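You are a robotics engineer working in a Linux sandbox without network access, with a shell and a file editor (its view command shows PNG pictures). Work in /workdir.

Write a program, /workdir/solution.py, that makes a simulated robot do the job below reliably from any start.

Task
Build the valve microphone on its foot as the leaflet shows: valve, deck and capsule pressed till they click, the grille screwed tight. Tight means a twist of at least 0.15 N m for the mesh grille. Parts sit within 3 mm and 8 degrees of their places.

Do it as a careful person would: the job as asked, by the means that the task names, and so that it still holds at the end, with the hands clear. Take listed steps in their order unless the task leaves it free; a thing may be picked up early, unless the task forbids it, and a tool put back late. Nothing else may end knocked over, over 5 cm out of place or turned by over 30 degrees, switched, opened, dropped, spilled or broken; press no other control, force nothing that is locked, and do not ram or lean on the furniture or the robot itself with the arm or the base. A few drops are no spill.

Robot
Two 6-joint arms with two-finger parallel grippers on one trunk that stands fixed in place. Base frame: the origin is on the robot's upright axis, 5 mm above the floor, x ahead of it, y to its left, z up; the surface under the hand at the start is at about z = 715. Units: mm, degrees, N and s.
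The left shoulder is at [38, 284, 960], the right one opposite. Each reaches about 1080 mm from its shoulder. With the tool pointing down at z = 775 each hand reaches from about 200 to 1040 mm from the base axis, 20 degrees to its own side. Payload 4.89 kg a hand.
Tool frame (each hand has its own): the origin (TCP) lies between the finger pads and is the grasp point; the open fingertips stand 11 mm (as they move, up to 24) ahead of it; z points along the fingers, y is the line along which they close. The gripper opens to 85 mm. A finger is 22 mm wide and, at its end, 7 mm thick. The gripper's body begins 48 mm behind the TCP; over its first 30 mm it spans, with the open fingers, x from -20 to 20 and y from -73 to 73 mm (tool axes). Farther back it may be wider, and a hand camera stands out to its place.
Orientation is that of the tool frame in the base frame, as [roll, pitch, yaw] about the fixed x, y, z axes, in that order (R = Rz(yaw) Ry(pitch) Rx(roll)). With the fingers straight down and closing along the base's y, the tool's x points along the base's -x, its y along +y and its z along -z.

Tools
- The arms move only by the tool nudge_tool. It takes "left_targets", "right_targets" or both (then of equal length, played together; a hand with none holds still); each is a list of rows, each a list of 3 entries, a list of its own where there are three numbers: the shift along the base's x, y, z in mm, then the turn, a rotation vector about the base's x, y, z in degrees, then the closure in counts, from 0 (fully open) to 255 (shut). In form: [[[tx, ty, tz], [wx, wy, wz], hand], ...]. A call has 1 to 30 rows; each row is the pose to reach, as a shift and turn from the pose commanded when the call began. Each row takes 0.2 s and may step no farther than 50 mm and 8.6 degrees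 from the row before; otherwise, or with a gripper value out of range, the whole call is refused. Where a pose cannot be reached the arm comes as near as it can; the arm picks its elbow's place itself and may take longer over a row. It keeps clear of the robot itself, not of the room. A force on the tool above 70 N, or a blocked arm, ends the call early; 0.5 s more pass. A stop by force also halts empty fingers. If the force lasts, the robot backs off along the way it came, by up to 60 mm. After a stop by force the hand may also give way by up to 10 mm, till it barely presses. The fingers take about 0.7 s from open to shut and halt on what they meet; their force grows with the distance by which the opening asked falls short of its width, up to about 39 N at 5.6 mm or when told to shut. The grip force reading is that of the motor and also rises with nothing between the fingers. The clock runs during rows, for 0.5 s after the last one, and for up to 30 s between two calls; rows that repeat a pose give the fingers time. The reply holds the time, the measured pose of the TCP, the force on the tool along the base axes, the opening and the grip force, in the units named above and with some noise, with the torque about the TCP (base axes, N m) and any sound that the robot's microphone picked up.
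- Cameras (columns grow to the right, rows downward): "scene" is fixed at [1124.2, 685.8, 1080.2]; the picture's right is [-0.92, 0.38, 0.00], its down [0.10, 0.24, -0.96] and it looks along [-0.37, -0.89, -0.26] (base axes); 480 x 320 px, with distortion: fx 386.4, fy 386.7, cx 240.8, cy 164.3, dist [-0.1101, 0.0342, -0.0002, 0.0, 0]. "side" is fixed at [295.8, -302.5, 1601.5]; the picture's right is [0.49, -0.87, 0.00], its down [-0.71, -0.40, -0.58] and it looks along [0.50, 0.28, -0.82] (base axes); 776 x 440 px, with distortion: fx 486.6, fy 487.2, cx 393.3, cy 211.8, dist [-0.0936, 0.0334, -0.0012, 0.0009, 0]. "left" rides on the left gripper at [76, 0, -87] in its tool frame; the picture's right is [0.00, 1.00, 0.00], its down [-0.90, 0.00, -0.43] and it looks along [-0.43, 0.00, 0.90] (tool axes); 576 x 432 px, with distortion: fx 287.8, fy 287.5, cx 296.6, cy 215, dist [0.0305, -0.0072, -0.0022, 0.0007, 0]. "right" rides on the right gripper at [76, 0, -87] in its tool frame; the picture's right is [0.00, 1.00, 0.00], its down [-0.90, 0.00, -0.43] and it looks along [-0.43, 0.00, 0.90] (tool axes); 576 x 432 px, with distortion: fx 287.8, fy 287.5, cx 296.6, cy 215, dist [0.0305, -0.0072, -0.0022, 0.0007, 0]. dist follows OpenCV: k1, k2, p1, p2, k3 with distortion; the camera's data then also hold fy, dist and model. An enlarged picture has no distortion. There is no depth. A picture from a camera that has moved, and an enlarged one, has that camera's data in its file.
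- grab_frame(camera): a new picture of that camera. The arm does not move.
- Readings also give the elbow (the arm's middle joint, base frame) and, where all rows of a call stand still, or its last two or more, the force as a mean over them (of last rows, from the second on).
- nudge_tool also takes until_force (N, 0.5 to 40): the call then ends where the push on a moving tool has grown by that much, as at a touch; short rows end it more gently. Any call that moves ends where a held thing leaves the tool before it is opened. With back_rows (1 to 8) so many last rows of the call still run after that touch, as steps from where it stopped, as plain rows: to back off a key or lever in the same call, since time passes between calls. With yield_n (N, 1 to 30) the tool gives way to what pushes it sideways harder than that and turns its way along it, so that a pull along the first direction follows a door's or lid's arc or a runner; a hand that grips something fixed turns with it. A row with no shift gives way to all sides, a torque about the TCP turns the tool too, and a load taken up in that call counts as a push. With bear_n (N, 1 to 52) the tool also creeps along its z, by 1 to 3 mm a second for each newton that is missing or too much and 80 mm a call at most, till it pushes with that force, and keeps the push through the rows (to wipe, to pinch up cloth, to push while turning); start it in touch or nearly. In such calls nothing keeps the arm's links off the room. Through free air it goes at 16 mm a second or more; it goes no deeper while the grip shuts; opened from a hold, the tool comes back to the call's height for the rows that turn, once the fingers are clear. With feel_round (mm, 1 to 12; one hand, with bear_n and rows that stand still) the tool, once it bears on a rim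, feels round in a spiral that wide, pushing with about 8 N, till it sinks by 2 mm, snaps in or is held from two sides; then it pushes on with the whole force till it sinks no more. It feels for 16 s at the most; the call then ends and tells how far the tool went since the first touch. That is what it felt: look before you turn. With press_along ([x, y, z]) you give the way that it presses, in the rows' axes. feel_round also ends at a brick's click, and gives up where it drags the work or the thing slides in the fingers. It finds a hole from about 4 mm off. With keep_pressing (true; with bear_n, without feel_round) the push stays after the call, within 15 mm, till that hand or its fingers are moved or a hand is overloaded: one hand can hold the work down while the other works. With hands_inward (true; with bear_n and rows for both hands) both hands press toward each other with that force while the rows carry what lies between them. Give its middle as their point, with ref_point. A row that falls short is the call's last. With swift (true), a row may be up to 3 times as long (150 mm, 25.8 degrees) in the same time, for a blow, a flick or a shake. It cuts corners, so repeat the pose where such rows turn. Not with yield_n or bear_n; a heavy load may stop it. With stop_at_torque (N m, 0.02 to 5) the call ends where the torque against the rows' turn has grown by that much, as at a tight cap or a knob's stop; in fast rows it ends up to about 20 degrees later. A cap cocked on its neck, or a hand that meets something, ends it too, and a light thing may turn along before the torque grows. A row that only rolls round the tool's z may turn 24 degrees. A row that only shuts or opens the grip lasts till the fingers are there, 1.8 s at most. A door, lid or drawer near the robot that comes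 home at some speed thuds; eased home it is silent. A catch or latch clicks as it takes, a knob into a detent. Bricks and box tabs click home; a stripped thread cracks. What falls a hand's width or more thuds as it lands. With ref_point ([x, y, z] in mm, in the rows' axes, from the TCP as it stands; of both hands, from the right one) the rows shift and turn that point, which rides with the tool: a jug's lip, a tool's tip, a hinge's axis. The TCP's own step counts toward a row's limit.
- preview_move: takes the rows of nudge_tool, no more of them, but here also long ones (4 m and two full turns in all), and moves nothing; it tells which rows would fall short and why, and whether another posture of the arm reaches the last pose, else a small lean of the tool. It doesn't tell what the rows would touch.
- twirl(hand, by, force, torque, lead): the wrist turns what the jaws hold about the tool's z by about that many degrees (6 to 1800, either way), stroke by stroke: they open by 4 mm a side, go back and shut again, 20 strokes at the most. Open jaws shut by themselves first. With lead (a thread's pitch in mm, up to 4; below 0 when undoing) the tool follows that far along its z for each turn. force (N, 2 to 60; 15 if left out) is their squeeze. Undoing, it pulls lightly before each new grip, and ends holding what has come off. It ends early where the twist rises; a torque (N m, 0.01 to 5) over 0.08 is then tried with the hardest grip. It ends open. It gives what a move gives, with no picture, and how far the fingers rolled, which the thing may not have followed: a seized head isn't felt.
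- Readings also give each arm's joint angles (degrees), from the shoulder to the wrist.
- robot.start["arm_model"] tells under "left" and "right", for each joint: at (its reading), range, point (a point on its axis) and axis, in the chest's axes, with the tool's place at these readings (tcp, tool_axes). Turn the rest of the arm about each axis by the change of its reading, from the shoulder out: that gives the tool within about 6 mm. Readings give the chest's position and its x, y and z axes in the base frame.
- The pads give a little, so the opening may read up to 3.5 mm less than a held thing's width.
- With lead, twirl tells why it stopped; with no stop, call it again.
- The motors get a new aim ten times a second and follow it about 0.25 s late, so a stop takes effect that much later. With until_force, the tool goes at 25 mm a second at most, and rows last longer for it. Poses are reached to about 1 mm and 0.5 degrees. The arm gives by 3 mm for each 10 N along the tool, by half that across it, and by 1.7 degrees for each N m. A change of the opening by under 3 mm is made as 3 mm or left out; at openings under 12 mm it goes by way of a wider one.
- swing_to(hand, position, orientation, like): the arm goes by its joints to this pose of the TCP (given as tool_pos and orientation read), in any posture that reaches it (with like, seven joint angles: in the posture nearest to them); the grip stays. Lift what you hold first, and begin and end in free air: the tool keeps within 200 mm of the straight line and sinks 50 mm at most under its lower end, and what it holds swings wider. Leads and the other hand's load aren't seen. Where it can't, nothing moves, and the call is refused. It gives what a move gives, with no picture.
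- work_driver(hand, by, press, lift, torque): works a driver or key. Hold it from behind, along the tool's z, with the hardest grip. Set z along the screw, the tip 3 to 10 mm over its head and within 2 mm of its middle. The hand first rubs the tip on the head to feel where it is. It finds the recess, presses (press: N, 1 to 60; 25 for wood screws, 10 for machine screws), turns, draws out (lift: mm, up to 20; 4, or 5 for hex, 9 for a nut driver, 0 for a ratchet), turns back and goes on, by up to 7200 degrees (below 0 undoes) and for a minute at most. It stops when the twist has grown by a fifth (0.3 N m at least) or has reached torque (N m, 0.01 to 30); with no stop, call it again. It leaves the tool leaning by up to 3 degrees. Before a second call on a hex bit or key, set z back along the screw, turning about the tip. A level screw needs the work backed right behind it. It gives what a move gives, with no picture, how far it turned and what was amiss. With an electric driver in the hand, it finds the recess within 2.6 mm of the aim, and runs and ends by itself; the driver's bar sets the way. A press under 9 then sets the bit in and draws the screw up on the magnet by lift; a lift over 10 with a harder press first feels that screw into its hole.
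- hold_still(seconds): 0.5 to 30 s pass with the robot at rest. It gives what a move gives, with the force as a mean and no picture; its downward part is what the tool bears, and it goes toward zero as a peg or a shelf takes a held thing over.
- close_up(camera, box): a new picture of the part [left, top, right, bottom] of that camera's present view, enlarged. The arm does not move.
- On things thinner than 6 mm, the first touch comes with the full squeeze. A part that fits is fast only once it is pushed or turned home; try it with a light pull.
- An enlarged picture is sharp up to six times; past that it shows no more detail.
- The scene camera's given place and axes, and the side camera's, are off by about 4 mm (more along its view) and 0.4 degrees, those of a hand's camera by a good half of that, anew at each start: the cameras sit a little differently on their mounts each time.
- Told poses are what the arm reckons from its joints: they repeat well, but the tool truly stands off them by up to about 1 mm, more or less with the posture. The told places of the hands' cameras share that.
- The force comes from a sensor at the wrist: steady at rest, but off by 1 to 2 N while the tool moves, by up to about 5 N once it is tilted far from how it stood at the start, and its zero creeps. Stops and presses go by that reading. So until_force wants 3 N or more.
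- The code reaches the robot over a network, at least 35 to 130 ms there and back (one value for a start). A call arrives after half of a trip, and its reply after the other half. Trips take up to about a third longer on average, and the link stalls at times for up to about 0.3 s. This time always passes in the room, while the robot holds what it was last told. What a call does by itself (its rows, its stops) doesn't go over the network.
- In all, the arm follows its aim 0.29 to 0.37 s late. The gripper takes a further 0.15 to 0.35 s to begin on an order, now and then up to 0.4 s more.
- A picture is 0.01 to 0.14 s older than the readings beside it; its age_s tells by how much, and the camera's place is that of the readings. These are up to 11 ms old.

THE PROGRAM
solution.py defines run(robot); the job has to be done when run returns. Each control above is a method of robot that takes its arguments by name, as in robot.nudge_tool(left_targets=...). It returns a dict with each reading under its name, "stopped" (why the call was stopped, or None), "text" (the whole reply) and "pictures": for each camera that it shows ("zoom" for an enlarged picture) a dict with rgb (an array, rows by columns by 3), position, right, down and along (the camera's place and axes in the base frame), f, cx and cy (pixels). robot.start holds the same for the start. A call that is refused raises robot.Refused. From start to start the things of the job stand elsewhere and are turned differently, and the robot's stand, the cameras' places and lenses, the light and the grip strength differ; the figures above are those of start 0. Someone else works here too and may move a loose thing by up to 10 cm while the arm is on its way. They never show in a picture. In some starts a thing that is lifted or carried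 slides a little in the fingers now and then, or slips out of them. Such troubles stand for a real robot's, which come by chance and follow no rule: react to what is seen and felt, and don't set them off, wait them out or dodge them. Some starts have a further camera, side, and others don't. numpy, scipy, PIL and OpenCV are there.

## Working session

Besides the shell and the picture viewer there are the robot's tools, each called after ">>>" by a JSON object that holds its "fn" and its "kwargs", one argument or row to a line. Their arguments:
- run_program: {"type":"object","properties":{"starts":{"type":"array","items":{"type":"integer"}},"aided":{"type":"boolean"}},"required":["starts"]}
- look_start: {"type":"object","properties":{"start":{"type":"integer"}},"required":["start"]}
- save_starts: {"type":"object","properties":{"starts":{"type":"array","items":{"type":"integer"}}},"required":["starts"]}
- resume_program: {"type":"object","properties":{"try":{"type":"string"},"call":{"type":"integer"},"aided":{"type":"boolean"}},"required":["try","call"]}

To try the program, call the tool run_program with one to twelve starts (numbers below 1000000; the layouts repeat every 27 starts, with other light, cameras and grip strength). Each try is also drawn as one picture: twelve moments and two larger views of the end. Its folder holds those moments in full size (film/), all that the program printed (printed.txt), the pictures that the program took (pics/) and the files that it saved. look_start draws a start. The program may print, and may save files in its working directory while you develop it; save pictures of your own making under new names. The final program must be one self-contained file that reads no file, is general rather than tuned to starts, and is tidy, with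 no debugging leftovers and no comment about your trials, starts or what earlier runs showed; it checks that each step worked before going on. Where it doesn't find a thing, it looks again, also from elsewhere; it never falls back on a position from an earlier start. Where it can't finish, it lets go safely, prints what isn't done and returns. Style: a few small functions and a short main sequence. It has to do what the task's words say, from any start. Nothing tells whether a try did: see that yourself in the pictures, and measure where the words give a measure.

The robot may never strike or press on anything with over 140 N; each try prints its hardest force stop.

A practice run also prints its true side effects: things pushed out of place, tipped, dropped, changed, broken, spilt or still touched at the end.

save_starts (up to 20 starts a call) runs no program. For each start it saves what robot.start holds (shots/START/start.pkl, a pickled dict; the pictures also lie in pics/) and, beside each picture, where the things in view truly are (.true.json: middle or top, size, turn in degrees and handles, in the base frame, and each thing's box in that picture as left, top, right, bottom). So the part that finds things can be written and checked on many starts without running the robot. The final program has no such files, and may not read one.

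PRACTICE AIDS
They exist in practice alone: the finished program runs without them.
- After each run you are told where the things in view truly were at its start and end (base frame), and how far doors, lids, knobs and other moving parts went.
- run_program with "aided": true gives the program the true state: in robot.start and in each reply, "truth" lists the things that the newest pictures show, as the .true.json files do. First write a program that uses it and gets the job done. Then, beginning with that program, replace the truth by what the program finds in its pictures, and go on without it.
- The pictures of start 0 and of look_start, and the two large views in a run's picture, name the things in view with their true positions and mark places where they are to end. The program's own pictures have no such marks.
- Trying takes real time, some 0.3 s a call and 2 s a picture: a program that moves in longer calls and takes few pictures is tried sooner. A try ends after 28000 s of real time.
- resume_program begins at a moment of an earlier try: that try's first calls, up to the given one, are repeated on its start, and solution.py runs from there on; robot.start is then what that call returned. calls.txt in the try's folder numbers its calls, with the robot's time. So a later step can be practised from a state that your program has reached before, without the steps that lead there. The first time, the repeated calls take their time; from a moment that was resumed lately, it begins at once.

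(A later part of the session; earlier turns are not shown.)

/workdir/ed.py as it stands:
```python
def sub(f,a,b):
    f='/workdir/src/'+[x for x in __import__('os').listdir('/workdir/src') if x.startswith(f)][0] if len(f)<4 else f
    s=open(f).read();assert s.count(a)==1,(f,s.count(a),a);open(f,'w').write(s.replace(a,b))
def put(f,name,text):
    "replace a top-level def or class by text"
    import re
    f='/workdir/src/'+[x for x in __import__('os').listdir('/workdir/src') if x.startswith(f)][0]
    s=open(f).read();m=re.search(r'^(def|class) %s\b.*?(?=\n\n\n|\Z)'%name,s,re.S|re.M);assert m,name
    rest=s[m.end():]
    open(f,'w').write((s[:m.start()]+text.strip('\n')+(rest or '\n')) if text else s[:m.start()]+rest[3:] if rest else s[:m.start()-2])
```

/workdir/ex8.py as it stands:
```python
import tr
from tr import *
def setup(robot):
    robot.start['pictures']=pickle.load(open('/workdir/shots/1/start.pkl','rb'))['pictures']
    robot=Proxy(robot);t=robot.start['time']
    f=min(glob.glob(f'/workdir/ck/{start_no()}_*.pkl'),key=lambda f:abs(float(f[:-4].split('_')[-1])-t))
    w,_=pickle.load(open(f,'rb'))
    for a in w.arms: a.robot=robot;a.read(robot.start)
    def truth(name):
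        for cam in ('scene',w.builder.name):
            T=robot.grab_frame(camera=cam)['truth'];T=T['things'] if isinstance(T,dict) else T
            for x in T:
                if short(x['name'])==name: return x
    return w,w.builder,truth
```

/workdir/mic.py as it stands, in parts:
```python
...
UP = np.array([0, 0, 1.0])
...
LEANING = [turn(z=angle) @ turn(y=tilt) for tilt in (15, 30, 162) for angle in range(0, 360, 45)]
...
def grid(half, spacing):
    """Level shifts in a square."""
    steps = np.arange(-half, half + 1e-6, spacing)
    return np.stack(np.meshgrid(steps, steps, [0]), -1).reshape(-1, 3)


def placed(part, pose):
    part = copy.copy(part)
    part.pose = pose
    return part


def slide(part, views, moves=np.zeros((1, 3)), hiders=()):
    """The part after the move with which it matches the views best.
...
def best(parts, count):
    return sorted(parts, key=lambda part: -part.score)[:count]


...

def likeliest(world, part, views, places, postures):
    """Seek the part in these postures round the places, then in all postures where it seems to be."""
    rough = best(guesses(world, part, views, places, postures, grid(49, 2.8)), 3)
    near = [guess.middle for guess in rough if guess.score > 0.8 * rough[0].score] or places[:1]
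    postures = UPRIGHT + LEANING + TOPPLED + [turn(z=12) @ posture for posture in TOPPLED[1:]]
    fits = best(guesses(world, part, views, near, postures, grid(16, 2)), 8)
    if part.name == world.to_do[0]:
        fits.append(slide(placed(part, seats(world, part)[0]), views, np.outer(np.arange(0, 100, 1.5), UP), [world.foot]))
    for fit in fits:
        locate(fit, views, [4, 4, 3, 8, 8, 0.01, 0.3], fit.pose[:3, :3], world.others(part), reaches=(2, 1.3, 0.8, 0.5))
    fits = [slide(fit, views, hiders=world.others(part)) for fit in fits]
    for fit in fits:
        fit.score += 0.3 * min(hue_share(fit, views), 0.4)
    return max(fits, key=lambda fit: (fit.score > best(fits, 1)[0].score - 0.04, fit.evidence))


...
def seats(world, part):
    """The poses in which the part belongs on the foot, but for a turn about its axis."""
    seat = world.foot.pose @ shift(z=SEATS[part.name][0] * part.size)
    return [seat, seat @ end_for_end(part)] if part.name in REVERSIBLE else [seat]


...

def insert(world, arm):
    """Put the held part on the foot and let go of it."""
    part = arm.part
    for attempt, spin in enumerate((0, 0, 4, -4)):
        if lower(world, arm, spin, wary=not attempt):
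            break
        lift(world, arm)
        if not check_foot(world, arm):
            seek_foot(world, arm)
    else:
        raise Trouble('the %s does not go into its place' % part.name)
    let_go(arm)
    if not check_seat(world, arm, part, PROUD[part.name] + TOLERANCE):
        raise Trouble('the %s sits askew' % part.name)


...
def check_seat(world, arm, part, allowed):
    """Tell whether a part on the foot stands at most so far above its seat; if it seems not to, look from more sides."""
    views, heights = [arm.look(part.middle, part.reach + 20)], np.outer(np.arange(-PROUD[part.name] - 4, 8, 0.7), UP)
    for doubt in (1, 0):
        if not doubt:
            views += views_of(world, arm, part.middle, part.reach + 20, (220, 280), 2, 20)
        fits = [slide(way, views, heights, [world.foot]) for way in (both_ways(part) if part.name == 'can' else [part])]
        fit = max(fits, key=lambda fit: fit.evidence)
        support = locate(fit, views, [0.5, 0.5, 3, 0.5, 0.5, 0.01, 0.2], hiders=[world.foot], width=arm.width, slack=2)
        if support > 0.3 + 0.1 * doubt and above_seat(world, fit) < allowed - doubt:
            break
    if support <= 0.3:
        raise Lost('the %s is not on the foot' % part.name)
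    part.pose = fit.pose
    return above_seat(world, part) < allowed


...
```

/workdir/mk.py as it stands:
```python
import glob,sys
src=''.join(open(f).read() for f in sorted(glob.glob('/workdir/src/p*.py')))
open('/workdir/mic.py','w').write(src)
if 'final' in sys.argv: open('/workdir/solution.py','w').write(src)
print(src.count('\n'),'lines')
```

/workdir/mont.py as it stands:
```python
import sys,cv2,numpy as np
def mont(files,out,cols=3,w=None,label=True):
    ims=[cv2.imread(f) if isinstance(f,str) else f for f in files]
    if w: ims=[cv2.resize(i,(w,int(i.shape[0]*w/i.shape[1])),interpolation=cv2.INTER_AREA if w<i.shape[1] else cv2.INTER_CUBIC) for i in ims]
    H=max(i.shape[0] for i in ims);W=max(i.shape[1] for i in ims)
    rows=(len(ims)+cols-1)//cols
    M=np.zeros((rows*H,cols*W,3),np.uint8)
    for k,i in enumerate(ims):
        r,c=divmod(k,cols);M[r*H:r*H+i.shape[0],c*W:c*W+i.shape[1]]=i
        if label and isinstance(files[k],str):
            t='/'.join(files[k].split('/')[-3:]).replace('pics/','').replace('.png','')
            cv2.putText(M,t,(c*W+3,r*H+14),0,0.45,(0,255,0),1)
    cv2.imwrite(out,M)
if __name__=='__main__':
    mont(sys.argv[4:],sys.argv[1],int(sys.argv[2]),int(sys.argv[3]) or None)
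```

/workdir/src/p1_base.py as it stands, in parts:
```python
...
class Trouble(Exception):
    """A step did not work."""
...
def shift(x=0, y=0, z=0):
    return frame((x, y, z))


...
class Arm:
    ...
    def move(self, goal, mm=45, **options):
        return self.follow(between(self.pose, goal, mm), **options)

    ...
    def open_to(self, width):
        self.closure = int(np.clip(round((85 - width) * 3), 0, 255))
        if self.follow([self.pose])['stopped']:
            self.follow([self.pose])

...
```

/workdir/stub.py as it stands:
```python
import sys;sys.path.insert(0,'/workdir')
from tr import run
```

```bash
cd /workdir && cat dev.py; cat sl.sh lg.sh tq.sh; cat src/p4_stereo.py
```

```text
import os,re,pickle,glob,json,numpy as np,cv2
import mic
from mic import *
np.set_printoptions(suppress=True,linewidth=200,precision=2)
def start_no(): return int(re.search(r'start(\d+)',os.getcwd()).group(1))
def short(n): return {'windscreen':'foam'}.get(n.split()[-1],n.split()[-1])
def truth_of(s):
    th={}
    for f in glob.glob(f'/workdir/shots/{s}/pics/*.true.json'):
        for t in json.load(open(f))['things']: th[short(t['name'])]=t
    f=f'/workdir/runs/008_start{s}/out.pkl'
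    if os.path.exists(f):
        for k,t in pickle.load(open(f,'rb'))[0].items(): th.setdefault(short(k),t)
    return th
N=[0]
def show(view,parts,tag,hiders=(),width=None):
    im=(np.sqrt(view.rgb[...,::-1]/255)*255).astype('u1').copy()
    for p in parts:
        e=visible_edges(p,view,hiders,width)
        if len(e)==0: continue
        uv,n=view.trace(inv(view.pose)@p.pose,e)
        for q in uv: cv2.circle(im,tuple(np.round(q*16).astype(int).clip(-9999,99999).tolist()),10,(0,255,0),-1,cv2.LINE_AA,4)
    cv2.putText(im,tag,(3,14),0,.5,(0,255,255),1)
    os.makedirs('dbg',exist_ok=True);N[0]+=1;cv2.imwrite(f'dbg/{N[0]:03d}_{tag.split()[0]}.jpg',im)
def aim(arm,point,axes,distance):
    "tool pose with these axes whose camera looks at point"
    return frame(point-axes[:3,:3]@(arm.eye[:3,3]+distance*arm.eye[:3,2]),axes[:3,:3])
class Count:
    "robot proxy that knows the time of the last reply"
    def __init__(s,r): s.r=r;s.start=r.start;s.Refused=r.Refused;s.n=0
    def __getattr__(s,k):
        f=getattr(s.r,k)
        def g(**a): s.n+=1;return f(**a)
        return g
def save(robot,world,tag,*more):
    r=robot.hold_still(seconds=.5)
    for a in world.arms: a.robot=None
    os.makedirs('/workdir/ck',exist_ok=True)
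    pickle.dump((world,more),open(f'/workdir/ck/{start_no()}_{r["time"]}.pkl','wb'))
    for a in world.arms: a.robot=robot
    print('CHECKPOINT',tag,'call',robot.n,'t',r['time'],flush=True)
def load(robot):
    t=robot.start['time'];f=min(glob.glob(f'/workdir/ck/{start_no()}_*.pkl'),key=lambda f:abs(float(f[:-4].split('_')[-1])-t))
    print('loaded',f,t);world,more=pickle.load(open(f,'rb'))
    for a in world.arms: a.robot=robot;a.read(robot.start)
    return world,more
def _get(v):
    d={k:x for k,x in v.__dict__.items() if k in('rgb','matrix','tool','eye','f','centre','size')};d['rgb']=cv2.imencode('.png',v.rgb)[1];return d
def _lget(l): return l.args
def _lset(l,a): l.__init__((a["x"],0),a["opaque"],a["profile"],1) if isinstance(a,dict) else l.__init__(a[0] if isinstance(a[0],tuple) else (a[0],0),*a[1:])
_linit=Lathe.__init__
def _linit2(l,*a): _linit(l,*a);l.args=a
Lathe.__init__=_linit2;Lathe.__getstate__=_lget;Lathe.__setstate__=_lset
def _set(v,d): v.__dict__.update(d);v.rgb=cv2.imdecode(d['rgb'],1)
View.__getstate__=_get;View.__setstate__=_set
def _cget(c): return {k:x for k,x in c.__dict__.items() if k!='field'}
def _cset(c,d): c.__dict__.update(d);c.field=c.CELL*distance_field(c.solid)
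Clutter.__getstate__=_cget;Clutter.__setstate__=_cset
def _aget(a): return {k:x for k,x in a.__dict__.items() if k!='robot'}
Arm.__getstate__=_aget
def true_foot(T):
    v=T['valve'];return frame(v['centre'][:2]+[v['foot_top_z'][0]])@turn(z=v['yaw'])@shift(105)
def offline(n,k=None):
    w=pickle.load(open(f'/workdir/data/y{n}.pkl','rb'));m=pickle.load(open(f'/workdir/data/m{n}.pkl','rb'));w.margin=0
    for a,q in zip(w.arms,m['joints']): a.part=None;a.pose=chain(a.side,q)[0]
    w.builder=w.arms[m['k'] if k is None else k]
    w.parts={k:Part(k,p.size,p.pose) for k,p in w.parts.items()};redraw(w)
    pose, half = w.board
    w.ground = cv2.convexHull(np.float32([*apply(pose, grid(1, 2) * (*half, 0)), *(part.middle for part in w.parts.values())])[:, :2].copy())
    for part in w.others(w.foot):
        up=part.pose[2,:3];part.pose=part.pose@turn(z=np.degrees(np.arctan2(up[1], up[0])))
    return w
def blame(w,arm,q,width,ignore):
    c,r=robot_balls(arm.side,q,width);d={'floor':w.floor(c)-r,'clutter':w.clutter.distance(c)-r-6.3}
    for p in w.parts.values():
        if p.name not in ignore: d[p.name]=p.distance(c)-r
    k=min(d,key=lambda k:d[k].min());i=d[k].argmin();return k,round(float(d[k][i]),1),int(r[i]),c[i].round().tolist()
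def topmap(w,tag=''):
    h=w.clutter.solid.sum(-1)*10+w.clutter.CORNER[2]-w.table
    im=cv2.applyColorMap((h.clip(0,400)/400*255).astype('u1'),cv2.COLORMAP_JET);im[h<10]=40
    im=cv2.resize(im,None,fx=4,fy=4,interpolation=cv2.INTER_NEAREST)
    px=lambda p:tuple(((np.array(p[:2])-w.clutter.CORNER[:2]+5)*.4).astype(int)[::-1].tolist())
    if w.board: cv2.polylines(im,[np.array([px(p) for p in apply(w.board[0],grid(1,2)[[0,1,3,2]]*(*w.board[1],0))])],True,(200,200,200))
    for p in w.parts.values(): cv2.circle(im,px(p.middle),int(p.radius*.4),(255,255,255))
    im=im[::-1,::-1].copy();H,W=im.shape[:2]
    for p in w.parts.values(): u,v=px(p.middle);cv2.putText(im,p.name[:3],(W-u+6,H-v),0,.35,(0,255,255))
    for y in range(-800,801,200): u,v=px((220,y));cv2.putText(im,str(y),(W-u-10,H-v),0,.35,(255,255,255))
    for x in range(400,1300,200): u,v=px((x,680));cv2.putText(im,str(x),(W-u,H-v),0,.35,(255,255,255))
    cv2.putText(im,tag,(130,20),0,.7,(255,255,255),2);return im[:,120:-40]
Part.handled=False
def pic(run,k,arm):
    d=json.load(open(f'/workdir/runs/{run}/pics/{k:03d}_zoom.json'));rgb=cv2.imread(f'/workdir/runs/{run}/pics/{k:03d}_zoom.png')[...,::-1].copy()
    return View(rgb,lens_matrix(d),camera_pose(d)@inv(arm.told_eye),arm.eye)
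def mem():
#!/bin/bash
# short log: sl.sh run from to
awk -v a=${2:-0} -v b=${3:-99999} '$1>=a && $1<=b' runs/$1/log.txt | grep -v -E "fit#|let_go| > |CHECKPOINT|check_seat|insert|fetch|= 1.00|empty_hands" | sed -E 's/ +/ /g; s/^ ?([0-9]+) [0-9.]+/\1/; s/left/L/; s/right/R/; s/grip\(tilt //; s/ cost /\//; s/\) ([01])\.00/ f\1/' | cut -c1-90 | paste -sd'|'
#!/bin/bash
# compact log: lg.sh run from to
awk -v a=${2:-0} -v b=${3:-99999} '$1>=a && $1<=b' runs/$1/log.txt | grep -v -E 'plan_grasp|let_go|fetch' | sed -E "s/ +/ /g; s/stopped in row ([0-9]+) \((left|right) hand\):/r\1/; s/the force on th.*//; s/'//g; s/until_force/uf/; s/\[ /[/g; s/ \]/]/g; s/, /,/g" | cut -c1-${W:-170}
#!/bin/bash
# compact torque log of the screwing: bear force : z : Mz
grep -h -E "bear_n|heard|=====|!!" runs/$1/log.txt | sed -n "${2:-1},\$p" | python3 -c "
import sys,re
out=[];last=None
for l in sys.stdin:
    m=re.search(r\"bear_n': (\d+).*?\[(.*?)\] F \[(.*?)\] M \[(.*?)\]\",l);h=re.findall(r'heard: (\w+)',l)
    if m:
        if m[1]!=last: out.append('| %sN z%s'%(m[1],m[2].split(', ')[2]))
        last=m[1];out.append(m[4].split(', ')[2].replace('0.','.')+('*' if 'stopped' in l else ''))
    elif not h: out.append('\n'+' '.join(l.split()[2:9]));last=None
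    out+=h
print(*out)"


# ---------------------------------------------------------------- depth from three pictures

def texture(view):
    """The picture's fine detail, evened out in contrast."""
    grey = toned(view.rgb).mean(2)
    detail = grey - cv2.GaussianBlur(grey, (0, 0), 3)
    return detail / np.sqrt(cv2.GaussianBlur(detail ** 2, (0, 0), 3) + 0.03 ** 2)


def stereo(views):
    """The depth at every second pixel of the first view, where the two others bear it out; else 0."""
    first, nearness = views[0], np.arange(0, 1 / 170, 5e-5)
    own, *others = (texture(view) for view in views)

    def mean(picture):
        return cv2.blur(picture, (11, 11))[::2, ::2]

    def likeness(view, other, near):
        relative = inv(view.pose) @ first.pose
        warp = view.matrix @ (relative[:3, :3] + near * np.outer(relative[:3, 3], UP)) @ inv(first.matrix)
        moved = cv2.warpPerspective(other, warp, first.size.tolist(), flags=cv2.INTER_LINEAR | cv2.WARP_INVERSE_MAP)
        return mean(moved * own) / np.sqrt(mean(moved ** 2) + 0.02)
    scores = np.array([np.minimum(*(likeness(view, other, near) for view, other in zip(views[1:], others)))
                       for near in nearness]) / np.sqrt(mean(own ** 2) + 0.02)
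    best = np.clip(scores.argmax(0), 1, len(nearness) - 2)
    before, peak, after = (np.take_along_axis(scores, best[None] + k, 0)[0] for k in (-1, 0, 1))
    rival = functools.reduce(np.maximum, (score * (abs(best - k) > 4) for k, score in enumerate(scores)))
    sure = (peak > 0.6) & (peak > rival + 0.15) & (best > 8) & (peak >= before) & (peak >= after)
    sure = cv2.filterSpeckles((best * sure).astype(np.int16), 0, 30, 1)[0] > 0
    exact = best + np.clip(0.5 * (before - after) / np.minimum(before - 2 * peak + after, -1e-6), -0.5, 0.5)
    return sure / (nearness[1] * exact)


class Scan:
    """The points in the room that three nearby views show, without those on the arms."""

    def __init__(self, views, arms):
        self.view, self.depth = views[0], stereo(views)
        v, u = np.nonzero(self.depth)
        rays = np.c_[2 * u, 2 * v, np.ones(len(u))] @ inv(self.view.matrix).T
        points, eye = apply(self.view.pose, rays * self.depth[v, u, None]), self.view.pose[:3, 3]
        centres, radii = (np.concatenate(both) for both in zip(*(robot_balls(a.side, a.joints, 85) for a in arms)))
        large = (norm(centres - eye, axis=1) > 200) & (radii > 10)
        free = ~np.concatenate([behind(eye, some, centres[large], radii[large] + 25)
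                                for some in np.array_split(apply(self.view.pose, rays * 2000), 20)])
        self.depth[v, u] *= free
        self.points = points[free & ((points > (220, -1000, 600)) & (points < (1350, 1000, 1500))).all(1)]

    def votes(self, points):
        """1 for points that this scan saw too, -1 for those that it looked through."""
        seen = apply(inv(self.view.pose), points)
        pixels = self.view.pixels(seen)
        shown = self.view.shows(pixels) & (seen[:, 2] > 0)
        u, v = (pixels * shown[:, None] / 2).astype(int).T
        depth, tolerance = self.depth[v, u] * shown, 10 + 0.03 * seen[:, 2]
        return (depth > 0) * (1 * (abs(depth - seen[:, 2]) < tolerance) - (depth > seen[:, 2] + 2 * tolerance))


def cloud(scans):
    """The points that, like their neighbours, no other scan contradicts."""
    points = np.vstack([scan.points for scan in scans])
    votes = sum(scan.votes(points) for scan in scans)
    tree = cKDTree(points)
    nearby = np.concatenate([votes[tree.query(some, 30)[1]].mean(1) for some in np.array_split(points, 20)])
    return points[(votes > 0) & (nearby > 0.7)]


def table_height(points):
    near = points[(points[:, 0] < 950) & (abs(points[:, 2] - 720) < 50), 2]
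    counts, levels = np.histogram(near, np.arange(670, 771))
    counts = ndimage.gaussian_filter1d(counts * 1.0, 1.5)
    peaks = (counts == ndimage.maximum_filter1d(counts, 7)) & (counts > 0.4 * counts.max())
    return levels[peaks.argmax()] + 0.5


def distance_field(solid):
    """How many cells each cell is from the nearest solid one."""
    flat = np.array([cv2.distanceTransform(np.uint8(~layer), cv2.DIST_L2, 0) ** 2 for layer in solid])
    layers = np.arange(len(solid), dtype='f4')[:, None, None]
    return np.sqrt([(flat + (layers - layer) ** 2).min(0) for layer in layers])


class Clutter:
    """All that stands on the bench, as solid cells. A tall thing whose top was not seen is taken to go on upward."""
    CELL, CORNER, SHAPE = 10, np.array([200, -1000, 680]), (116, 201, 83)

    def __init__(self, points, table, scans):
        counts = np.zeros(self.SHAPE, 'f4')
        np.add.at(counts, self.cells(points[points[:, 2] > table + 28]), 1)
        solid = (counts > 0) & (ndimage.uniform_filter(counts, 3) * 27 > 11.5)
        groups = ndimage.label(ndimage.maximum_filter(solid, (5, 5, 9)))[0]
        levels = self.CORNER[2] + self.CELL * np.arange(self.SHAPE[2])
        solid &= np.isin(groups, groups[..., levels < table + 100])
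        tops = (levels * solid).max(-1)
        high = np.argwhere(tops > table + 110)
        feet = np.c_[self.CORNER[:2] + self.CELL * high, tops[tuple(high.T)]]
        above = (feet[:, None] + UP * np.arange(20, 200, 10)[:, None]).reshape(-1, 3)
        seen_through = sum(scan.votes(above) < 0 for scan in scans).reshape(-1, 18).sum(1) > 2
        open_ended = tuple(high[~seen_through].T)
        solid[open_ended] |= levels > tops[open_ended][:, None]
        tops[open_ended] = levels[-1]
        self.towers = self.CORNER[:2] + self.CELL * np.argwhere(tops > table + 300)
        bridged = ndimage.minimum_filter1d(ndimage.maximum_filter1d(solid | (levels < table), 31), 23)
        self.solid = bridged & (levels <= tops[..., None])
        self.field = self.CELL * distance_field(self.solid)

    def cells(self, points):
        cells = np.clip(((points - self.CORNER) / self.CELL + 0.5).astype(int), 0, np.array(self.SHAPE) - 1)
        return tuple(np.moveaxis(cells, -1, 0))

    def distance(self, points):
        return self.field[self.cells(points)] + np.maximum(self.CORNER[0] - points[..., 0], 0)
```

```bash
cd /workdir && grep -h "check_seat [a-z]* [0-9]" runs/06[0-9]_*/log.txt runs/07[01]_*/log.txt | grep "fit#" | awk '{print $5,$6,$7}' | python3 -c "
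import sys,collections,numpy as np
d=collections.defaultdict(list)
for l in sys.stdin:
    a,b,c=l.split();d[a,b].append(float(c))
for k,v in sorted(d.items()): print(k,len(v),sorted(v)[:9],np.median(v))"
```

```text
('can', '1') 34 [0.8, 0.82, 0.82, 0.83, 0.84, 0.84, 0.84, 0.86, 0.86] 0.89
('can', '3') 5 [0.72, 0.75, 0.79, 0.82, 0.84] 0.79
('capsule', '1') 32 [0.75, 0.76, 0.79, 0.79, 0.79, 0.79, 0.79, 0.8, 0.81] 0.835
('capsule', '3') 3 [0.66, 0.84, 0.86] 0.84
('card', '1') 34 [0.77, 0.77, 0.82, 0.83, 0.83, 0.84, 0.86, 0.86, 0.87] 0.895
('deck', '1') 32 [0.8, 0.82, 0.89, 0.9, 0.91, 0.91, 0.91, 0.91, 0.92] 0.93
('foam', '1') 35 [0.24, 0.41, 0.41, 0.52, 0.53, 0.66, 0.78, 0.79, 0.81] 0.83
('foam', '3') 6 [0.27, 0.31, 0.35, 0.44, 0.63, 0.89] 0.395
('grille', '1') 35 [0.66, 0.7, 0.7, 0.71, 0.72, 0.73, 0.73, 0.74, 0.74] 0.77
('ring', '1') 32 [0.82, 0.83, 0.84, 0.84, 0.85, 0.85, 0.85, 0.86, 0.86] 0.88
('tube', '1') 32 [0.71, 0.73, 0.73, 0.75, 0.79, 0.8, 0.81, 0.84, 0.84] 0.865
('tube', '3') 1 [0.64] 0.64
('valve', '1') 33 [0.62, 0.68, 0.7, 0.75, 0.76, 0.78, 0.78, 0.79, 0.79] 0.84
('valve', '3') 1 [0.77] 0.77
```

```bash
cd /workdir && mkdir -p bak/c12 && cp src/*.py bak/c12/ && cat > e1.py <<'EOF'
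from ed import *
sub('p6','''def likeliest(world, part, views, places, postures):''','''def perched(world, part, views):
    """The best matches of the part over its seat: upright on the foot's axis, and cocked."""
    seat, middle, heights = seats(world, part)[0], shift(z=part.height / 2), np.outer(np.arange(0, 100, 1.5), UP)
    around = (heights[:, None] + grid(9, 1.8)).reshape(-1, 3)
    cocked = [slide(placed(part, seat @ middle @ lean @ inv(middle)), views, around, [world.foot]) for lean in LEANING[:8]]
    return [slide(placed(part, seat), views, heights, [world.foot]), *best(cocked, 1)]


def likeliest(world, part, views, places, postures):''')
sub('p6','''        fits.append(slide(placed(part, seats(world, part)[0]), views, np.outer(np.arange(0, 100, 1.5), UP), [world.foot]))
''','''        fits += perched(world, part, views)
''')
sub('p9','support > 0.3 + 0.1 * doubt','support > 0.4 + 0.18 * doubt')
sub('p9','if support <= 0.3:','if support <= 0.4:')
sub('p9','''def insert(world, arm):''','''def guide_foam(arm):
    """Let the squeezed foam become round again, and guide it down between the fingers so that it does not cock."""
    foam, arm.part = arm.part, None
    arm.open_to(2 * foam.radius - 2)
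    arm.move(shift(z=-21) @ arm.pose, mm=2.5, until_force=4)


def insert(world, arm):''')
sub('p9','''        raise Trouble('the %s does not go into its place' % part.name)
''','''        raise Trouble('the %s does not go into its place' % part.name)
    if part.name == 'foam':
        guide_foam(arm)
''')
EOF
python3 e1.py && python3 mk.py
./sl.sh 071_start30 | tr '|' '\n' | grep -n -B6 -A6 '!!' | paste -sd'|'; ./sl.sh 071_start43 | tr '|' '\n' | grep -B6 -A6 '!!' | paste -sd'|'
```

```text
1795 lines
30-287 pick L capsule 22/14 f1|31-295 lower L|32-307 press L capsule|33-321 ===== ring|34-321 examine L ring|35-326 pick L ring 42/24 f1|36:329 !! Lost the ring has been moved|37-333 find_parts|38-407 ===== ring|39-407 examine L ring|40-412 pick L ring 42/25 f1|41:419 !! Lost the ring does not sit in the fingers as it should|42-423 seek_foot L|43-437 find_parts|44-510 ===== ring|45-510 examine L ring|46-515 pick L ring -42/24 f1|47-523 lower L
239 show_underside R|243 lower R|255 press R deck|264 ===== capsule|264 examine R capsule|270 pick R capsule 30/22 f1|276 !! Lost the fingers missed the capsule|280 find_parts|355 ===== capsule|355 examine R capsule|362 pick R capsule 45/31 f1|370 lower R|382 press R capsule|--|531 examine R foam|537 pick R foam 8/11 f1|546 lower R|558 press R foam|574 ===== foam|574 press R foam|586 !! Lost the foam is not on the foot|590 seek_foot R|603 find_parts|678 ===== foam|678 examine R foam|684 pick R foam 0/7 f1|693 lower R
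```

```bash
cd /workdir && W=150 ./lg.sh 071_start30 407 423; W=150 ./lg.sh 071_start43 264 280; sed -n '272,278p' runs/071_start43/calls.txt | cut -c1-250; sed -n '416,421p' runs/071_start30/calls.txt | cut -c1-250
```

```text
 407 564.0 = 1.00
 407 564.0 ===== ring
 407 564.0 examine left ring
 412 586.7 fit#110 examine ring 2 0.53 [0.09 -0.25 0.32] [0. -0.46 -0.] sw -0.09
 412 586.7 fit#112 examine ring 2 0.53 [-0.09 -0.25 -0.32] [-0. -0.46 0.] sw -0.09
 412 586.7 fit#114 examine ring 2 0.52 [0.03 0.03 -0.] [0. 0. 0.] sw -0.04
 412 586.7 pick left ring grip(tilt 42 cost 25) 1.00
 415 593.3 fit#115 pick ring 1 0.93 [-0.29 0. 0.02] [-0. -0. 0.] sw -0.18
 415 593.3 fit#117 pick ring 3 0.67 [-0.04 0.2 0.14] [-0. -0. 0.] sw -0.45
 419 599.9 fit#118 fit_in_hand ring 1 0.08 [0.49 1.72 0.56] [0.01 -1.03 -0.] sw -0.79
 419 599.9 fit#119 fit_in_hand ring 1 0.08 [-1.31 5.39 1.26] [0.35 -1.96 0.] sw -0.65
 419 599.9 !! Lost the ring does not sit in the fingers as it should
 419 599.9 empty_hands
 423 605.4 seek_foot left
 264 387.2 CHECKPOINT capsule MB 248 real 446
 264 387.2 ===== capsule
 264 387.2 examine right capsule
 270 402.8 fit#84 examine capsule 2 0.81 [-0.31 0.4 -0.17] [1.5 1.06 -0.] sw 0.16
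 270 402.8 fit#86 examine capsule 2 0.54 [-1.74 -1.22 -5.72] [-1.38 0.77 0.] sw 0.06
 270 402.8 fit#88 examine capsule 2 0.80 [0.02 -0.01 -0.] [-0. 0. -0.] sw 0.19
 270 402.8 pick right capsule grip(tilt 30 cost 22) 1.00
 273 409.5 fit#89 pick capsule 1 0.89 [-0.59 -0.21 -0.26] [-0. -0. 0.] sw 0.20
 273 409.5 fit#91 pick capsule 3 0.65 [-0.14 0.04 -0.06] [-0. -0. 0.] sw 0.10
 276 415.9 !! Lost the fingers missed the capsule
 276 415.9 empty_hands
 280 423.5 find_parts
272 409.5 s nudge_tool
273 409.6 s close_up
274 411.3 s nudge_tool
275 414.2 s nudge_tool
276 415.9 s nudge_tool
277 417.8 s nudge_tool
278 420.1 s nudge_tool
416 595.2 s nudge_tool
417 597.9 s nudge_tool
418 599.9 s nudge_tool
419 600.0 s close_up
420 601.5 s nudge_tool
421 603.0 s nudge_tool
```

```bash
cd /workdir && python3 mont.py v/m1.png 4 380 runs/071_start30/dbg/{113,114,115,118}_* runs/071_start43/dbg/{087,088,089,090}_*; sed -n 1,3p runs/071_start43/printed.txt
```

```text
Mishap: the fingers missed the capsule
Mishap: the foam did not go home
Mishap: the foam is not on the foot
```

View /workdir/v/m1.png

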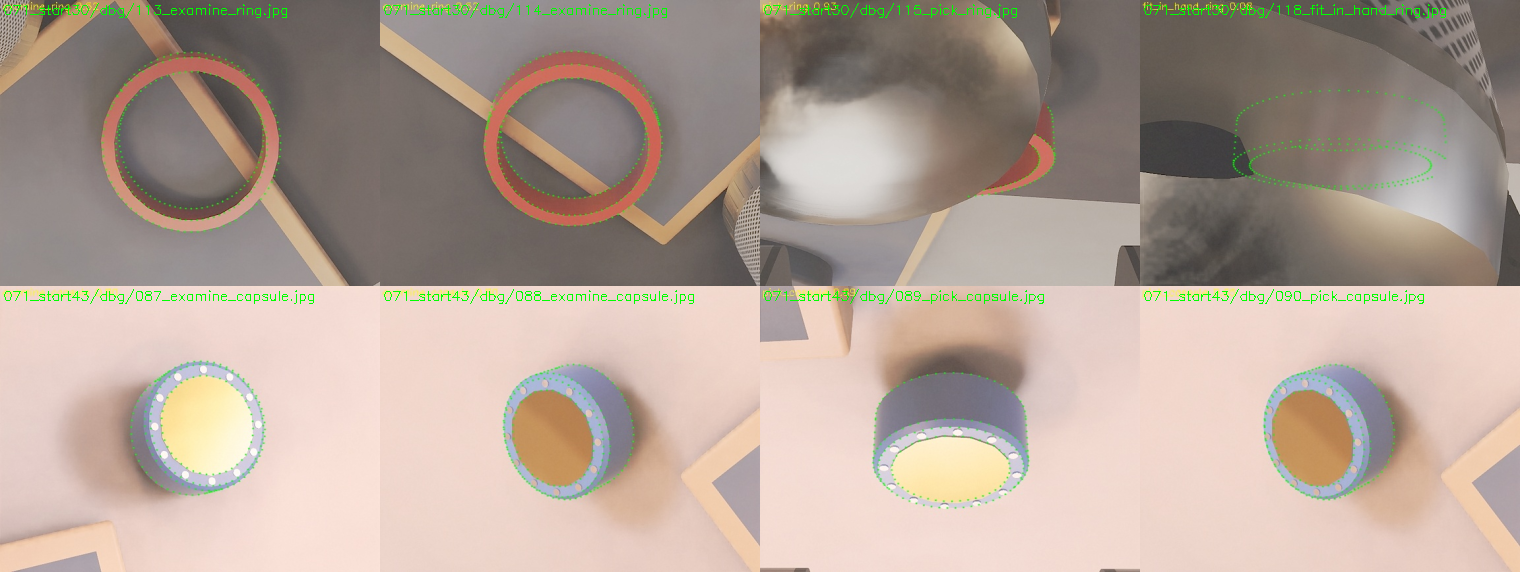

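```bash
cd /workdir && for s in 27 28 30 31 33 35 37 39 41 43; do echo -n "$s: "; ./tq.sh 071_start$s | grep -A0 "===== grille" | tail -1 | rev | cut -c1-170 | rev; echo " snaps $(grep -c 'heard: snap' runs/071_start$s/log.txt) pops $(grep -c 'heard: pop' runs/071_start$s/log.txt)"; done; cp stub.py solution.py; ls CK STOP
```

```text
27:  snaps 3 pops 0
28:  snaps 3 pops 0
30:  snaps 4 pops 1
31:  snaps 3 pops 0
33:  snaps 5 pops 2
35:  snaps 5 pops 2
37:  snaps 4 pops 1
39:  snaps 3 pops 0
41:  snaps 4 pops 1
43:  snaps 4 pops 1
CKbash: rev: command not found
bash: rev: command not found
bash: rev: command not found
bash: rev: command not found
bash: rev: command not found
bash: rev: command not found
bash: rev: command not found
bash: rev: command not found
bash: rev: command not found
bash: rev: command not found
bash: rev: command not found
bash: rev: command not found
bash: rev: command not found
bash: rev: command not found
bash: rev: command not found
bash: rev: command not found
bash: rev: command not found
bash: rev: command not found
bash: rev: command not found
bash: rev: command not found
ls: cannot access 'STOP': No such file or directory
```

>>> {"fn": "run_program", "kwargs": {
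  "starts": [29,31,32,34,36,38,40,42,44,45]
}}

```text
start 29: the program ran to its end; ended at 858 s after 491 calls; force stops 0; side effects: none; picture: runs/076_start29/film.png
truly, at the start (base frame, mm): transformer can middle [953.0, 403.0, 727.0], turned 88.0 degrees; round circuit card middle [825.0, 444.0, 731.0], turned 58.0 degrees; trim ring middle [659.0, 118.0, 733.0], turned 89.0 degrees; body tube middle [797.0, -22.0, 757.0], turned -81.0 degrees; foam windscreen middle [869.0, 133.0, 754.0], turned -94.0 degrees; miniature valve middle [773.0, 329.0, 750.0], turned -94.0 degrees; capsule deck middle [636.0, 278.0, 725.0], turned -41.0 degrees; microphone capsule middle [954.0, 306.0, 726.0], turned -149.0 degrees; mesh grille middle [713.0, -22.0, 741.0], turned -88.0 degrees; microphone foot middle [767.0, 225.0, 792.0], turned -94.0 degrees
truly, at the end (base frame, mm): transformer can middle [767.0, 224.0, 787.0], turned -104.0 degrees; round circuit card middle [767.0, 225.0, 804.0], turned 86.0 degrees; trim ring middle [766.0, 225.0, 775.0], turned 173.0 degrees; body tube middle [766.0, 225.0, 820.0], turned -82.0 degrees; foam windscreen middle [766.0, 225.0, 897.0], turned -97.0 degrees; miniature valve middle [767.0, 225.0, 821.0], turned -39.0 degrees; capsule deck middle [766.0, 225.0, 858.0], turned -95.0 degrees; microphone capsule middle [766.0, 225.0, 869.0], turned -149.0 degrees; mesh grille middle [766.0, 225.0, 883.0], turned 101.0 degrees
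built 9 t 857.5 real 960 gril@378 foam@456 MB 259

start 31: the program ran to its end; ended at 923 s after 494 calls; force stops 0; side effects: none; picture: runs/076_start31/film.png
truly, at the start (base frame, mm): transformer can middle [959.0, -487.0, 733.0], turned -7.0 degrees; round circuit card middle [796.0, -172.0, 729.0], turned 115.0 degrees; trim ring middle [684.0, -398.0, 740.0], turned 102.0 degrees; body tube middle [548.0, -258.0, 765.0], turned -103.0 degrees; foam windscreen middle [639.0, -167.0, 749.0], turned 94.0 degrees; miniature valve middle [915.0, -320.0, 757.0], turned 174.0 degrees; capsule deck middle [1023.0, -261.0, 744.0], turned 25.0 degrees; microphone capsule middle [989.0, -411.0, 744.0], turned -7.0 degrees; mesh grille middle [613.0, -351.0, 760.0], turned 111.0 degrees; coiled lead middle [376.0, -654.0, 1132.0], turned -96.0 degrees; yellow duster middle [466.0, -454.0, 740.0], its own corners [[373.0, -445.0, 723.0], [479.0, -441.0, 723.0], [555.0, -530.0, 723.0], [379.0, -510.0, 723.0]], 30% lying open
truly, at the end (base frame, mm): transformer can middle [805.0, -309.0, 797.0], turned 72.0 degrees; round circuit card middle [805.0, -309.0, 815.0], turned 173.0 degrees; trim ring middle [804.0, -309.0, 785.0], turned -128.0 degrees; body tube middle [805.0, -309.0, 833.0], turned -104.0 degrees; foam windscreen middle [804.0, -309.0, 917.0], turned 27.0 degrees; miniature valve middle [805.0, -309.0, 835.0], turned -84.0 degrees; capsule deck middle [804.0, -309.0, 875.0], turned -7.0 degrees; microphone capsule middle [804.0, -309.0, 887.0], turned -7.0 degrees; mesh grille middle [804.0, -309.0, 902.0], turned 100.0 degrees; coiled lead middle [376.0, -654.0, 1132.0], turned -96.0 degrees
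built 9 t 923.3 real 1056 gril@383 foam@461 MB 252

start 32: the program ran to its end; ended at 813 s after 478 calls; force stops 0; side effects: none; picture: runs/076_start32/film.png
truly, at the start (base frame, mm): transformer can middle [925.0, 124.0, 736.0], turned -77.0 degrees; round circuit card middle [1081.0, 325.0, 728.0], turned -33.0 degrees; trim ring middle [660.0, 278.0, 718.0], turned 33.0 degrees; body tube middle [783.0, 117.0, 765.0], turned -102.0 degrees; foam windscreen middle [876.0, 98.0, 750.0], turned -136.0 degrees; miniature valve middle [940.0, 305.0, 747.0], turned -136.0 degrees; capsule deck middle [821.0, 336.0, 729.0], turned -111.0 degrees; microphone capsule middle [1020.0, 452.0, 723.0], turned -102.0 degrees; mesh grille middle [666.0, 68.0, 737.0], turned 119.0 degrees; yellow duster middle [761.0, -122.0, 731.0], its own corners [[695.0, -188.0, 714.0], [760.0, -104.0, 714.0], [877.0, -102.0, 714.0], [749.0, -225.0, 715.0]], 30% lying open; microphone foot middle [865.0, 231.0, 789.0], turned -136.0 degrees; coiled lead middle [858.0, -320.0, 1124.0], turned -46.0 degrees
truly, at the end (base frame, mm): transformer can middle [865.0, 231.0, 784.0], turned -63.0 degrees; round circuit card middle [865.0, 230.0, 801.0], turned 44.0 degrees; trim ring middle [864.0, 231.0, 772.0], turned -4.0 degrees; body tube middle [864.0, 230.0, 817.0], turned -100.0 degrees; foam windscreen middle [864.0, 231.0, 896.0], turned 137.0 degrees; miniature valve middle [865.0, 230.0, 819.0], turned -79.0 degrees; capsule deck middle [865.0, 231.0, 857.0], turned 44.0 degrees; microphone capsule middle [865.0, 231.0, 868.0], turned -170.0 degrees; mesh grille middle [865.0, 231.0, 882.0], turned -167.0 degrees
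built 9 t 812.8 real 1034 gril@369 foam@441 MB 253

start 34: the program ran to its end; ended at 931 s after 539 calls; force stops 0; side effects: none; picture: runs/076_start34/film.png
truly, at the start (base frame, mm): transformer can middle [757.0, 415.0, 731.0], turned -156.0 degrees; round circuit card middle [937.0, 545.0, 727.0], turned -47.0 degrees; trim ring middle [639.0, 235.0, 734.0], turned 94.0 degrees; body tube middle [766.0, 122.0, 774.0], turned 159.0 degrees; foam windscreen middle [856.0, 158.0, 758.0], turned -132.0 degrees; miniature valve middle [901.0, 371.0, 755.0], turned -132.0 degrees; capsule deck middle [1038.0, 304.0, 741.0], turned 82.0 degrees; microphone capsule middle [950.0, 129.0, 729.0], turned -111.0 degrees; mesh grille middle [654.0, 97.0, 745.0], turned 176.0 degrees; coiled lead middle [863.0, -258.0, 1130.0], turned -42.0 degrees; yellow duster middle [753.0, -68.0, 737.0], its own corners [[692.0, -138.0, 720.0], [750.0, -50.0, 720.0], [867.0, -40.0, 720.0], [748.0, -172.0, 720.0]], 30% lying open
truly, at the end (base frame, mm): transformer can middle [831.0, 293.0, 794.0], turned -142.0 degrees; round circuit card middle [830.0, 293.0, 812.0], turned 48.0 degrees; trim ring middle [831.0, 294.0, 782.0], turned -39.0 degrees; body tube middle [831.0, 294.0, 829.0], turned 161.0 degrees; foam windscreen middle [831.0, 293.0, 913.0], turned 153.0 degrees; miniature valve middle [830.0, 293.0, 831.0], turned 164.0 degrees; capsule deck middle [831.0, 293.0, 871.0], turned 46.0 degrees; microphone capsule middle [831.0, 293.0, 883.0], turned -84.0 degrees; mesh grille middle [831.0, 293.0, 898.0], turned -34.0 degrees; coiled lead middle [863.0, -258.0, 1130.0], turned -42.0 degrees
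Mishap: the card cannot be put there with this grip
built 9 t 931.3 real 1084 gril@427 foam@505 MB 254

start 36: the program ran to its end; ended at 920 s after 527 calls; force stops 0; side effects: none; picture: runs/076_start36/film.png
truly, at the start (base frame, mm): transformer can middle [970.0, -68.0, 733.0], turned -158.0 degrees; round circuit card middle [642.0, -23.0, 717.0], turned -133.0 degrees; trim ring middle [621.0, -397.0, 715.0], turned -156.0 degrees; body tube middle [648.0, -274.0, 761.0], turned 172.0 degrees; foam windscreen middle [755.0, -263.0, 747.0], turned -132.0 degrees; miniature valve middle [806.0, -53.0, 743.0], turned -132.0 degrees; capsule deck middle [834.0, -171.0, 731.0], turned -117.0 degrees; microphone capsule middle [923.0, 4.0, 724.0], turned 138.0 degrees; mesh grille middle [557.0, -132.0, 734.0], turned 24.0 degrees; yellow duster middle [657.0, -491.0, 728.0], its own corners [[596.0, -562.0, 711.0], [654.0, -473.0, 711.0], [771.0, -463.0, 711.0], [652.0, -595.0, 711.0]], 30% lying open; coiled lead middle [768.0, -681.0, 1121.0], turned -42.0 degrees; microphone foot middle [736.0, -131.0, 784.0], turned -132.0 degrees; microphone job board middle [754.0, -148.0, 717.0], turned -132.0 degrees
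truly, at the end (base frame, mm): transformer can middle [736.0, -131.0, 779.0], turned -130.0 degrees; round circuit card middle [737.0, -132.0, 796.0], turned -132.0 degrees; trim ring middle [737.0, -132.0, 768.0], turned -113.0 degrees; body tube middle [737.0, -132.0, 811.0], turned 172.0 degrees; foam windscreen middle [737.0, -133.0, 887.0], turned -140.0 degrees; miniature valve middle [737.0, -132.0, 813.0], turned -180.0 degrees; capsule deck middle [737.0, -132.0, 849.0], turned -131.0 degrees; microphone capsule middle [737.0, -132.0, 860.0], turned 51.0 degrees; mesh grille middle [737.0, -132.0, 873.0], turned 107.0 degrees; coiled lead middle [768.0, -681.0, 1121.0], turned -42.0 degrees
built 9 t 919.9 real 1138 gril@406 foam@489 MB 257

start 38: the program ran to its end; ended at 1521 s after 745 calls; force stops 0; side effects: none; picture: runs/076_start38/film.png
truly, at the start (base frame, mm): transformer can middle [966.0, -27.0, 741.0], turned -4.0 degrees; round circuit card middle [947.0, -170.0, 748.0], turned 169.0 degrees; trim ring middle [616.0, -25.0, 746.0], turned -130.0 degrees; body tube middle [655.0, -203.0, 785.0], turned -94.0 degrees; foam windscreen middle [582.0, -134.0, 768.0], turned 88.0 degrees; miniature valve middle [861.0, -130.0, 764.0], turned 176.0 degrees; capsule deck middle [731.0, -22.0, 747.0], turned 18.0 degrees; microphone capsule middle [1013.0, -162.0, 740.0], turned -138.0 degrees; mesh grille middle [504.0, -124.0, 756.0], turned -77.0 degrees; coiled lead middle [343.0, -483.0, 1140.0], turned -94.0 degrees; yellow duster middle [427.0, -280.0, 747.0], its own corners [[333.0, -274.0, 731.0], [439.0, -266.0, 731.0], [518.0, -353.0, 731.0], [341.0, -339.0, 731.0]], 30% lying open
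truly, at the end (base frame, mm): transformer can middle [759.0, -124.0, 805.0], turned -61.0 degrees; round circuit card middle [760.0, -124.0, 823.0], turned 176.0 degrees; trim ring middle [760.0, -123.0, 792.0], turned -134.0 degrees; body tube middle [759.0, -123.0, 841.0], turned -83.0 degrees; foam windscreen middle [643.0, -134.0, 768.0], turned 93.0 degrees; miniature valve middle [760.0, -124.0, 843.0], turned -153.0 degrees; capsule deck middle [760.0, -124.0, 884.0], turned -4.0 degrees; microphone capsule middle [760.0, -124.0, 896.0], turned 165.0 degrees; mesh grille middle [760.0, -124.0, 915.0], turned -32.0 degrees; microphone foot middle [760.0, -124.0, 811.0], turned 176.0 degrees; coiled lead middle [343.0, -483.0, 1140.0], turned -94.0 degrees; microphone job board middle [758.0, -147.0, 735.0], turned 176.0 degrees; capsule holder middle [855.0, -225.0, 746.0], turned 176.0 degrees; microphone leaflet middle [778.0, -461.0, 863.0], turned 175.0 degrees; yellow duster middle [427.0, -280.0, 747.0], its own corners [[333.0, -274.0, 731.0], [439.0, -266.0, 731.0], [518.0, -353.0, 731.0], [341.0, -339.0, 731.0]], 30% lying open
Mishap: the deck came loose under the grille
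Mishap: the deck came loose under the grille
Mishap: the foot was not found again
Mishap: the deck came loose under the grille
EXC RuntimeError('too many mishaps')
built 7 t 1520.7 real 1806 tube@372 gril@401 MB 257

start 40: the program ran to its end; ended at 838 s after 506 calls; force stops 0; side effects: none; picture: runs/076_start40/film.png
truly, at the start (base frame, mm): transformer can middle [858.0, 97.0, 730.0], turned -150.0 degrees; round circuit card middle [970.0, -69.0, 738.0], turned 140.0 degrees; trim ring middle [611.0, -159.0, 736.0], turned 126.0 degrees; body tube middle [589.0, -281.0, 761.0], turned 71.0 degrees; foam windscreen middle [755.0, -256.0, 757.0], turned -132.0 degrees; miniature valve middle [865.0, -47.0, 753.0], turned -137.0 degrees; capsule deck middle [932.0, 48.0, 736.0], turned 90.0 degrees; microphone capsule middle [861.0, 12.0, 741.0], turned 16.0 degrees; mesh grille middle [652.0, -244.0, 756.0], turned 137.0 degrees; yellow duster middle [677.0, -467.0, 737.0], its own corners [[609.0, -531.0, 721.0], [675.0, -449.0, 721.0], [792.0, -450.0, 721.0], [662.0, -570.0, 721.0]], 30% lying open; coiled lead middle [768.0, -667.0, 1130.0], turned -47.0 degrees; microphone foot middle [789.0, -117.0, 797.0], turned -137.0 degrees; microphone job board middle [806.0, -134.0, 726.0], turned -137.0 degrees
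truly, at the end (base frame, mm): transformer can middle [790.0, -117.0, 791.0], turned -128.0 degrees; round circuit card middle [790.0, -116.0, 809.0], turned -138.0 degrees; trim ring middle [790.0, -117.0, 779.0], turned 167.0 degrees; body tube middle [790.0, -116.0, 825.0], turned 75.0 degrees; foam windscreen middle [791.0, -117.0, 906.0], turned -127.0 degrees; miniature valve middle [790.0, -116.0, 827.0], turned -46.0 degrees; capsule deck middle [790.0, -116.0, 866.0], turned 41.0 degrees; microphone capsule middle [790.0, -116.0, 877.0], turned 12.0 degrees; mesh grille middle [790.0, -116.0, 891.0], turned 154.0 degrees; coiled lead middle [768.0, -667.0, 1130.0], turned -47.0 degrees
built 9 t 837.9 real 990 gril@381 foam@472 MB 261

start 42: the program ran to its end; ended at 968 s after 575 calls; force stops 0; side effects: none; picture: runs/076_start42/film.png
truly, at the start (base frame, mm): transformer can middle [958.0, 145.0, 733.0], turned -88.0 degrees; round circuit card middle [1062.0, 258.0, 729.0], turned -164.0 degrees; trim ring middle [630.0, 281.0, 716.0], turned -57.0 degrees; body tube middle [808.0, 107.0, 763.0], turned -23.0 degrees; foam windscreen middle [690.0, -8.0, 736.0], turned -140.0 degrees; miniature valve middle [913.0, 306.0, 744.0], turned -135.0 degrees; capsule deck middle [785.0, 369.0, 720.0], turned 124.0 degrees; microphone capsule middle [770.0, 296.0, 732.0], turned 34.0 degrees; mesh grille middle [611.0, 114.0, 741.0], turned 63.0 degrees; yellow duster middle [735.0, -125.0, 729.0], its own corners [[669.0, -191.0, 712.0], [733.0, -107.0, 712.0], [850.0, -105.0, 712.0], [723.0, -228.0, 712.0]], 30% lying open; coiled lead middle [832.0, -322.0, 1121.0], turned -45.0 degrees; microphone foot middle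 [836.0, 230.0, 787.0], turned -135.0 degrees; microphone job board middle [854.0, 212.0, 717.0], turned -135.0 degrees
truly, at the end (base frame, mm): transformer can middle [836.0, 229.0, 782.0], turned -27.0 degrees; round circuit card middle [836.0, 230.0, 799.0], turned -136.0 degrees; trim ring middle [836.0, 229.0, 770.0], turned -86.0 degrees; body tube middle [836.0, 230.0, 815.0], turned 14.0 degrees; foam windscreen middle [836.0, 230.0, 895.0], turned -137.0 degrees; miniature valve middle [836.0, 230.0, 817.0], turned -164.0 degrees; capsule deck middle [836.0, 230.0, 855.0], turned 44.0 degrees; microphone capsule middle [836.0, 230.0, 866.0], turned 36.0 degrees; mesh grille middle [836.0, 230.0, 880.0], turned -14.0 degrees
Mishap: the tube is not where it was
built 9 t 968.0 real 1073 gril@464 foam@540 MB 280

start 44: the program ran to its end; ended at 837 s after 546 calls; force stops 0; side effects: none; picture: runs/076_start44/film.png
truly, at the start (base frame, mm): transformer can middle [847.0, -113.0, 736.0], turned 112.0 degrees; round circuit card middle [948.0, 11.0, 731.0], turned 96.0 degrees; trim ring middle [613.0, -91.0, 729.0], turned 14.0 degrees; body tube middle [598.0, -281.0, 756.0], turned -73.0 degrees; foam windscreen middle [740.0, -201.0, 752.0], turned -154.0 degrees; miniature valve middle [815.0, 20.0, 748.0], turned -128.0 degrees; capsule deck middle [931.0, 110.0, 721.0], turned -156.0 degrees; microphone capsule middle [845.0, 173.0, 722.0], turned -80.0 degrees; mesh grille middle [656.0, -174.0, 751.0], turned -35.0 degrees; yellow duster middle [697.0, -422.0, 729.0], its own corners [[640.0, -497.0, 712.0], [693.0, -405.0, 712.0], [809.0, -388.0, 712.0], [699.0, -527.0, 712.0]], 30% lying open; coiled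 lead middle [820.0, -605.0, 1121.0], turned -38.0 degrees; microphone foot middle [753.0, -59.0, 795.0], turned -128.0 degrees; microphone job board middle [773.0, -74.0, 718.0], turned -128.0 degrees
truly, at the end (base frame, mm): transformer can middle [753.0, -59.0, 789.0], turned -118.0 degrees; round circuit card middle [753.0, -59.0, 808.0], turned 52.0 degrees; trim ring middle [753.0, -59.0, 776.0], turned 16.0 degrees; body tube middle [754.0, -59.0, 826.0], turned -99.0 degrees; foam windscreen middle [753.0, -59.0, 913.0], turned -151.0 degrees; miniature valve middle [753.0, -59.0, 828.0], turned -74.0 degrees; capsule deck middle [753.0, -59.0, 870.0], turned -128.0 degrees; microphone capsule middle [753.0, -59.0, 882.0], turned -81.0 degrees; mesh grille middle [753.0, -59.0, 897.0], turned 151.0 degrees
Mishap: the foam slipped out of the fingers
built 9 t 837.2 real 925 gril@374 foam@442 MB 287

start 45: the program ran to its end; ended at 973 s after 602 calls; force stops 0; side effects: none; picture: runs/076_start45/film.png
truly, at the start (base frame, mm): transformer can middle [937.0, 414.0, 735.0], turned -138.0 degrees; round circuit card middle [1022.0, 396.0, 731.0], turned -67.0 degrees; trim ring middle [697.0, 153.0, 740.0], turned -155.0 degrees; body tube middle [658.0, 72.0, 766.0], turned 42.0 degrees; foam windscreen middle [874.0, 34.0, 761.0], turned -39.0 degrees; miniature valve middle [959.0, 274.0, 758.0], turned -138.0 degrees; capsule deck middle [1053.0, 320.0, 744.0], turned 60.0 degrees; microphone capsule middle [851.0, 367.0, 734.0], turned -58.0 degrees; mesh grille middle [733.0, 41.0, 760.0], turned -139.0 degrees; yellow duster middle [765.0, -150.0, 742.0], its own corners [[696.0, -214.0, 725.0], [764.0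, -132.0, 725.0], [881.0, -135.0, 725.0], [749.0, -253.0, 725.0]], 30% lying open; coiled lead middle [855.0, -351.0, 1134.0], turned -48.0 degrees; microphone foot middle [879.0, 200.0, 802.0], turned -138.0 degrees
truly, at the end (base frame, mm): transformer can middle [878.0, 200.0, 796.0], turned 98.0 degrees; round circuit card middle [878.0, 201.0, 814.0], turned -138.0 degrees; trim ring middle [878.0, 201.0, 784.0], turned -125.0 degrees; body tube middle [878.0, 201.0, 831.0], turned 72.0 degrees; foam windscreen middle [879.0, 200.0, 913.0], turned -37.0 degrees; miniature valve middle [878.0, 201.0, 833.0], turned -87.0 degrees; capsule deck middle [878.0, 200.0, 872.0], turned 42.0 degrees; microphone capsule middle [878.0, 200.0, 883.0], turned -59.0 degrees; mesh grille middle [878.0, 200.0, 898.0], turned 93.0 degrees
Mishap: the tube slipped out of the fingers
built 9 t 972.6 real 1112 gril@487 foam@567 MB 281
```

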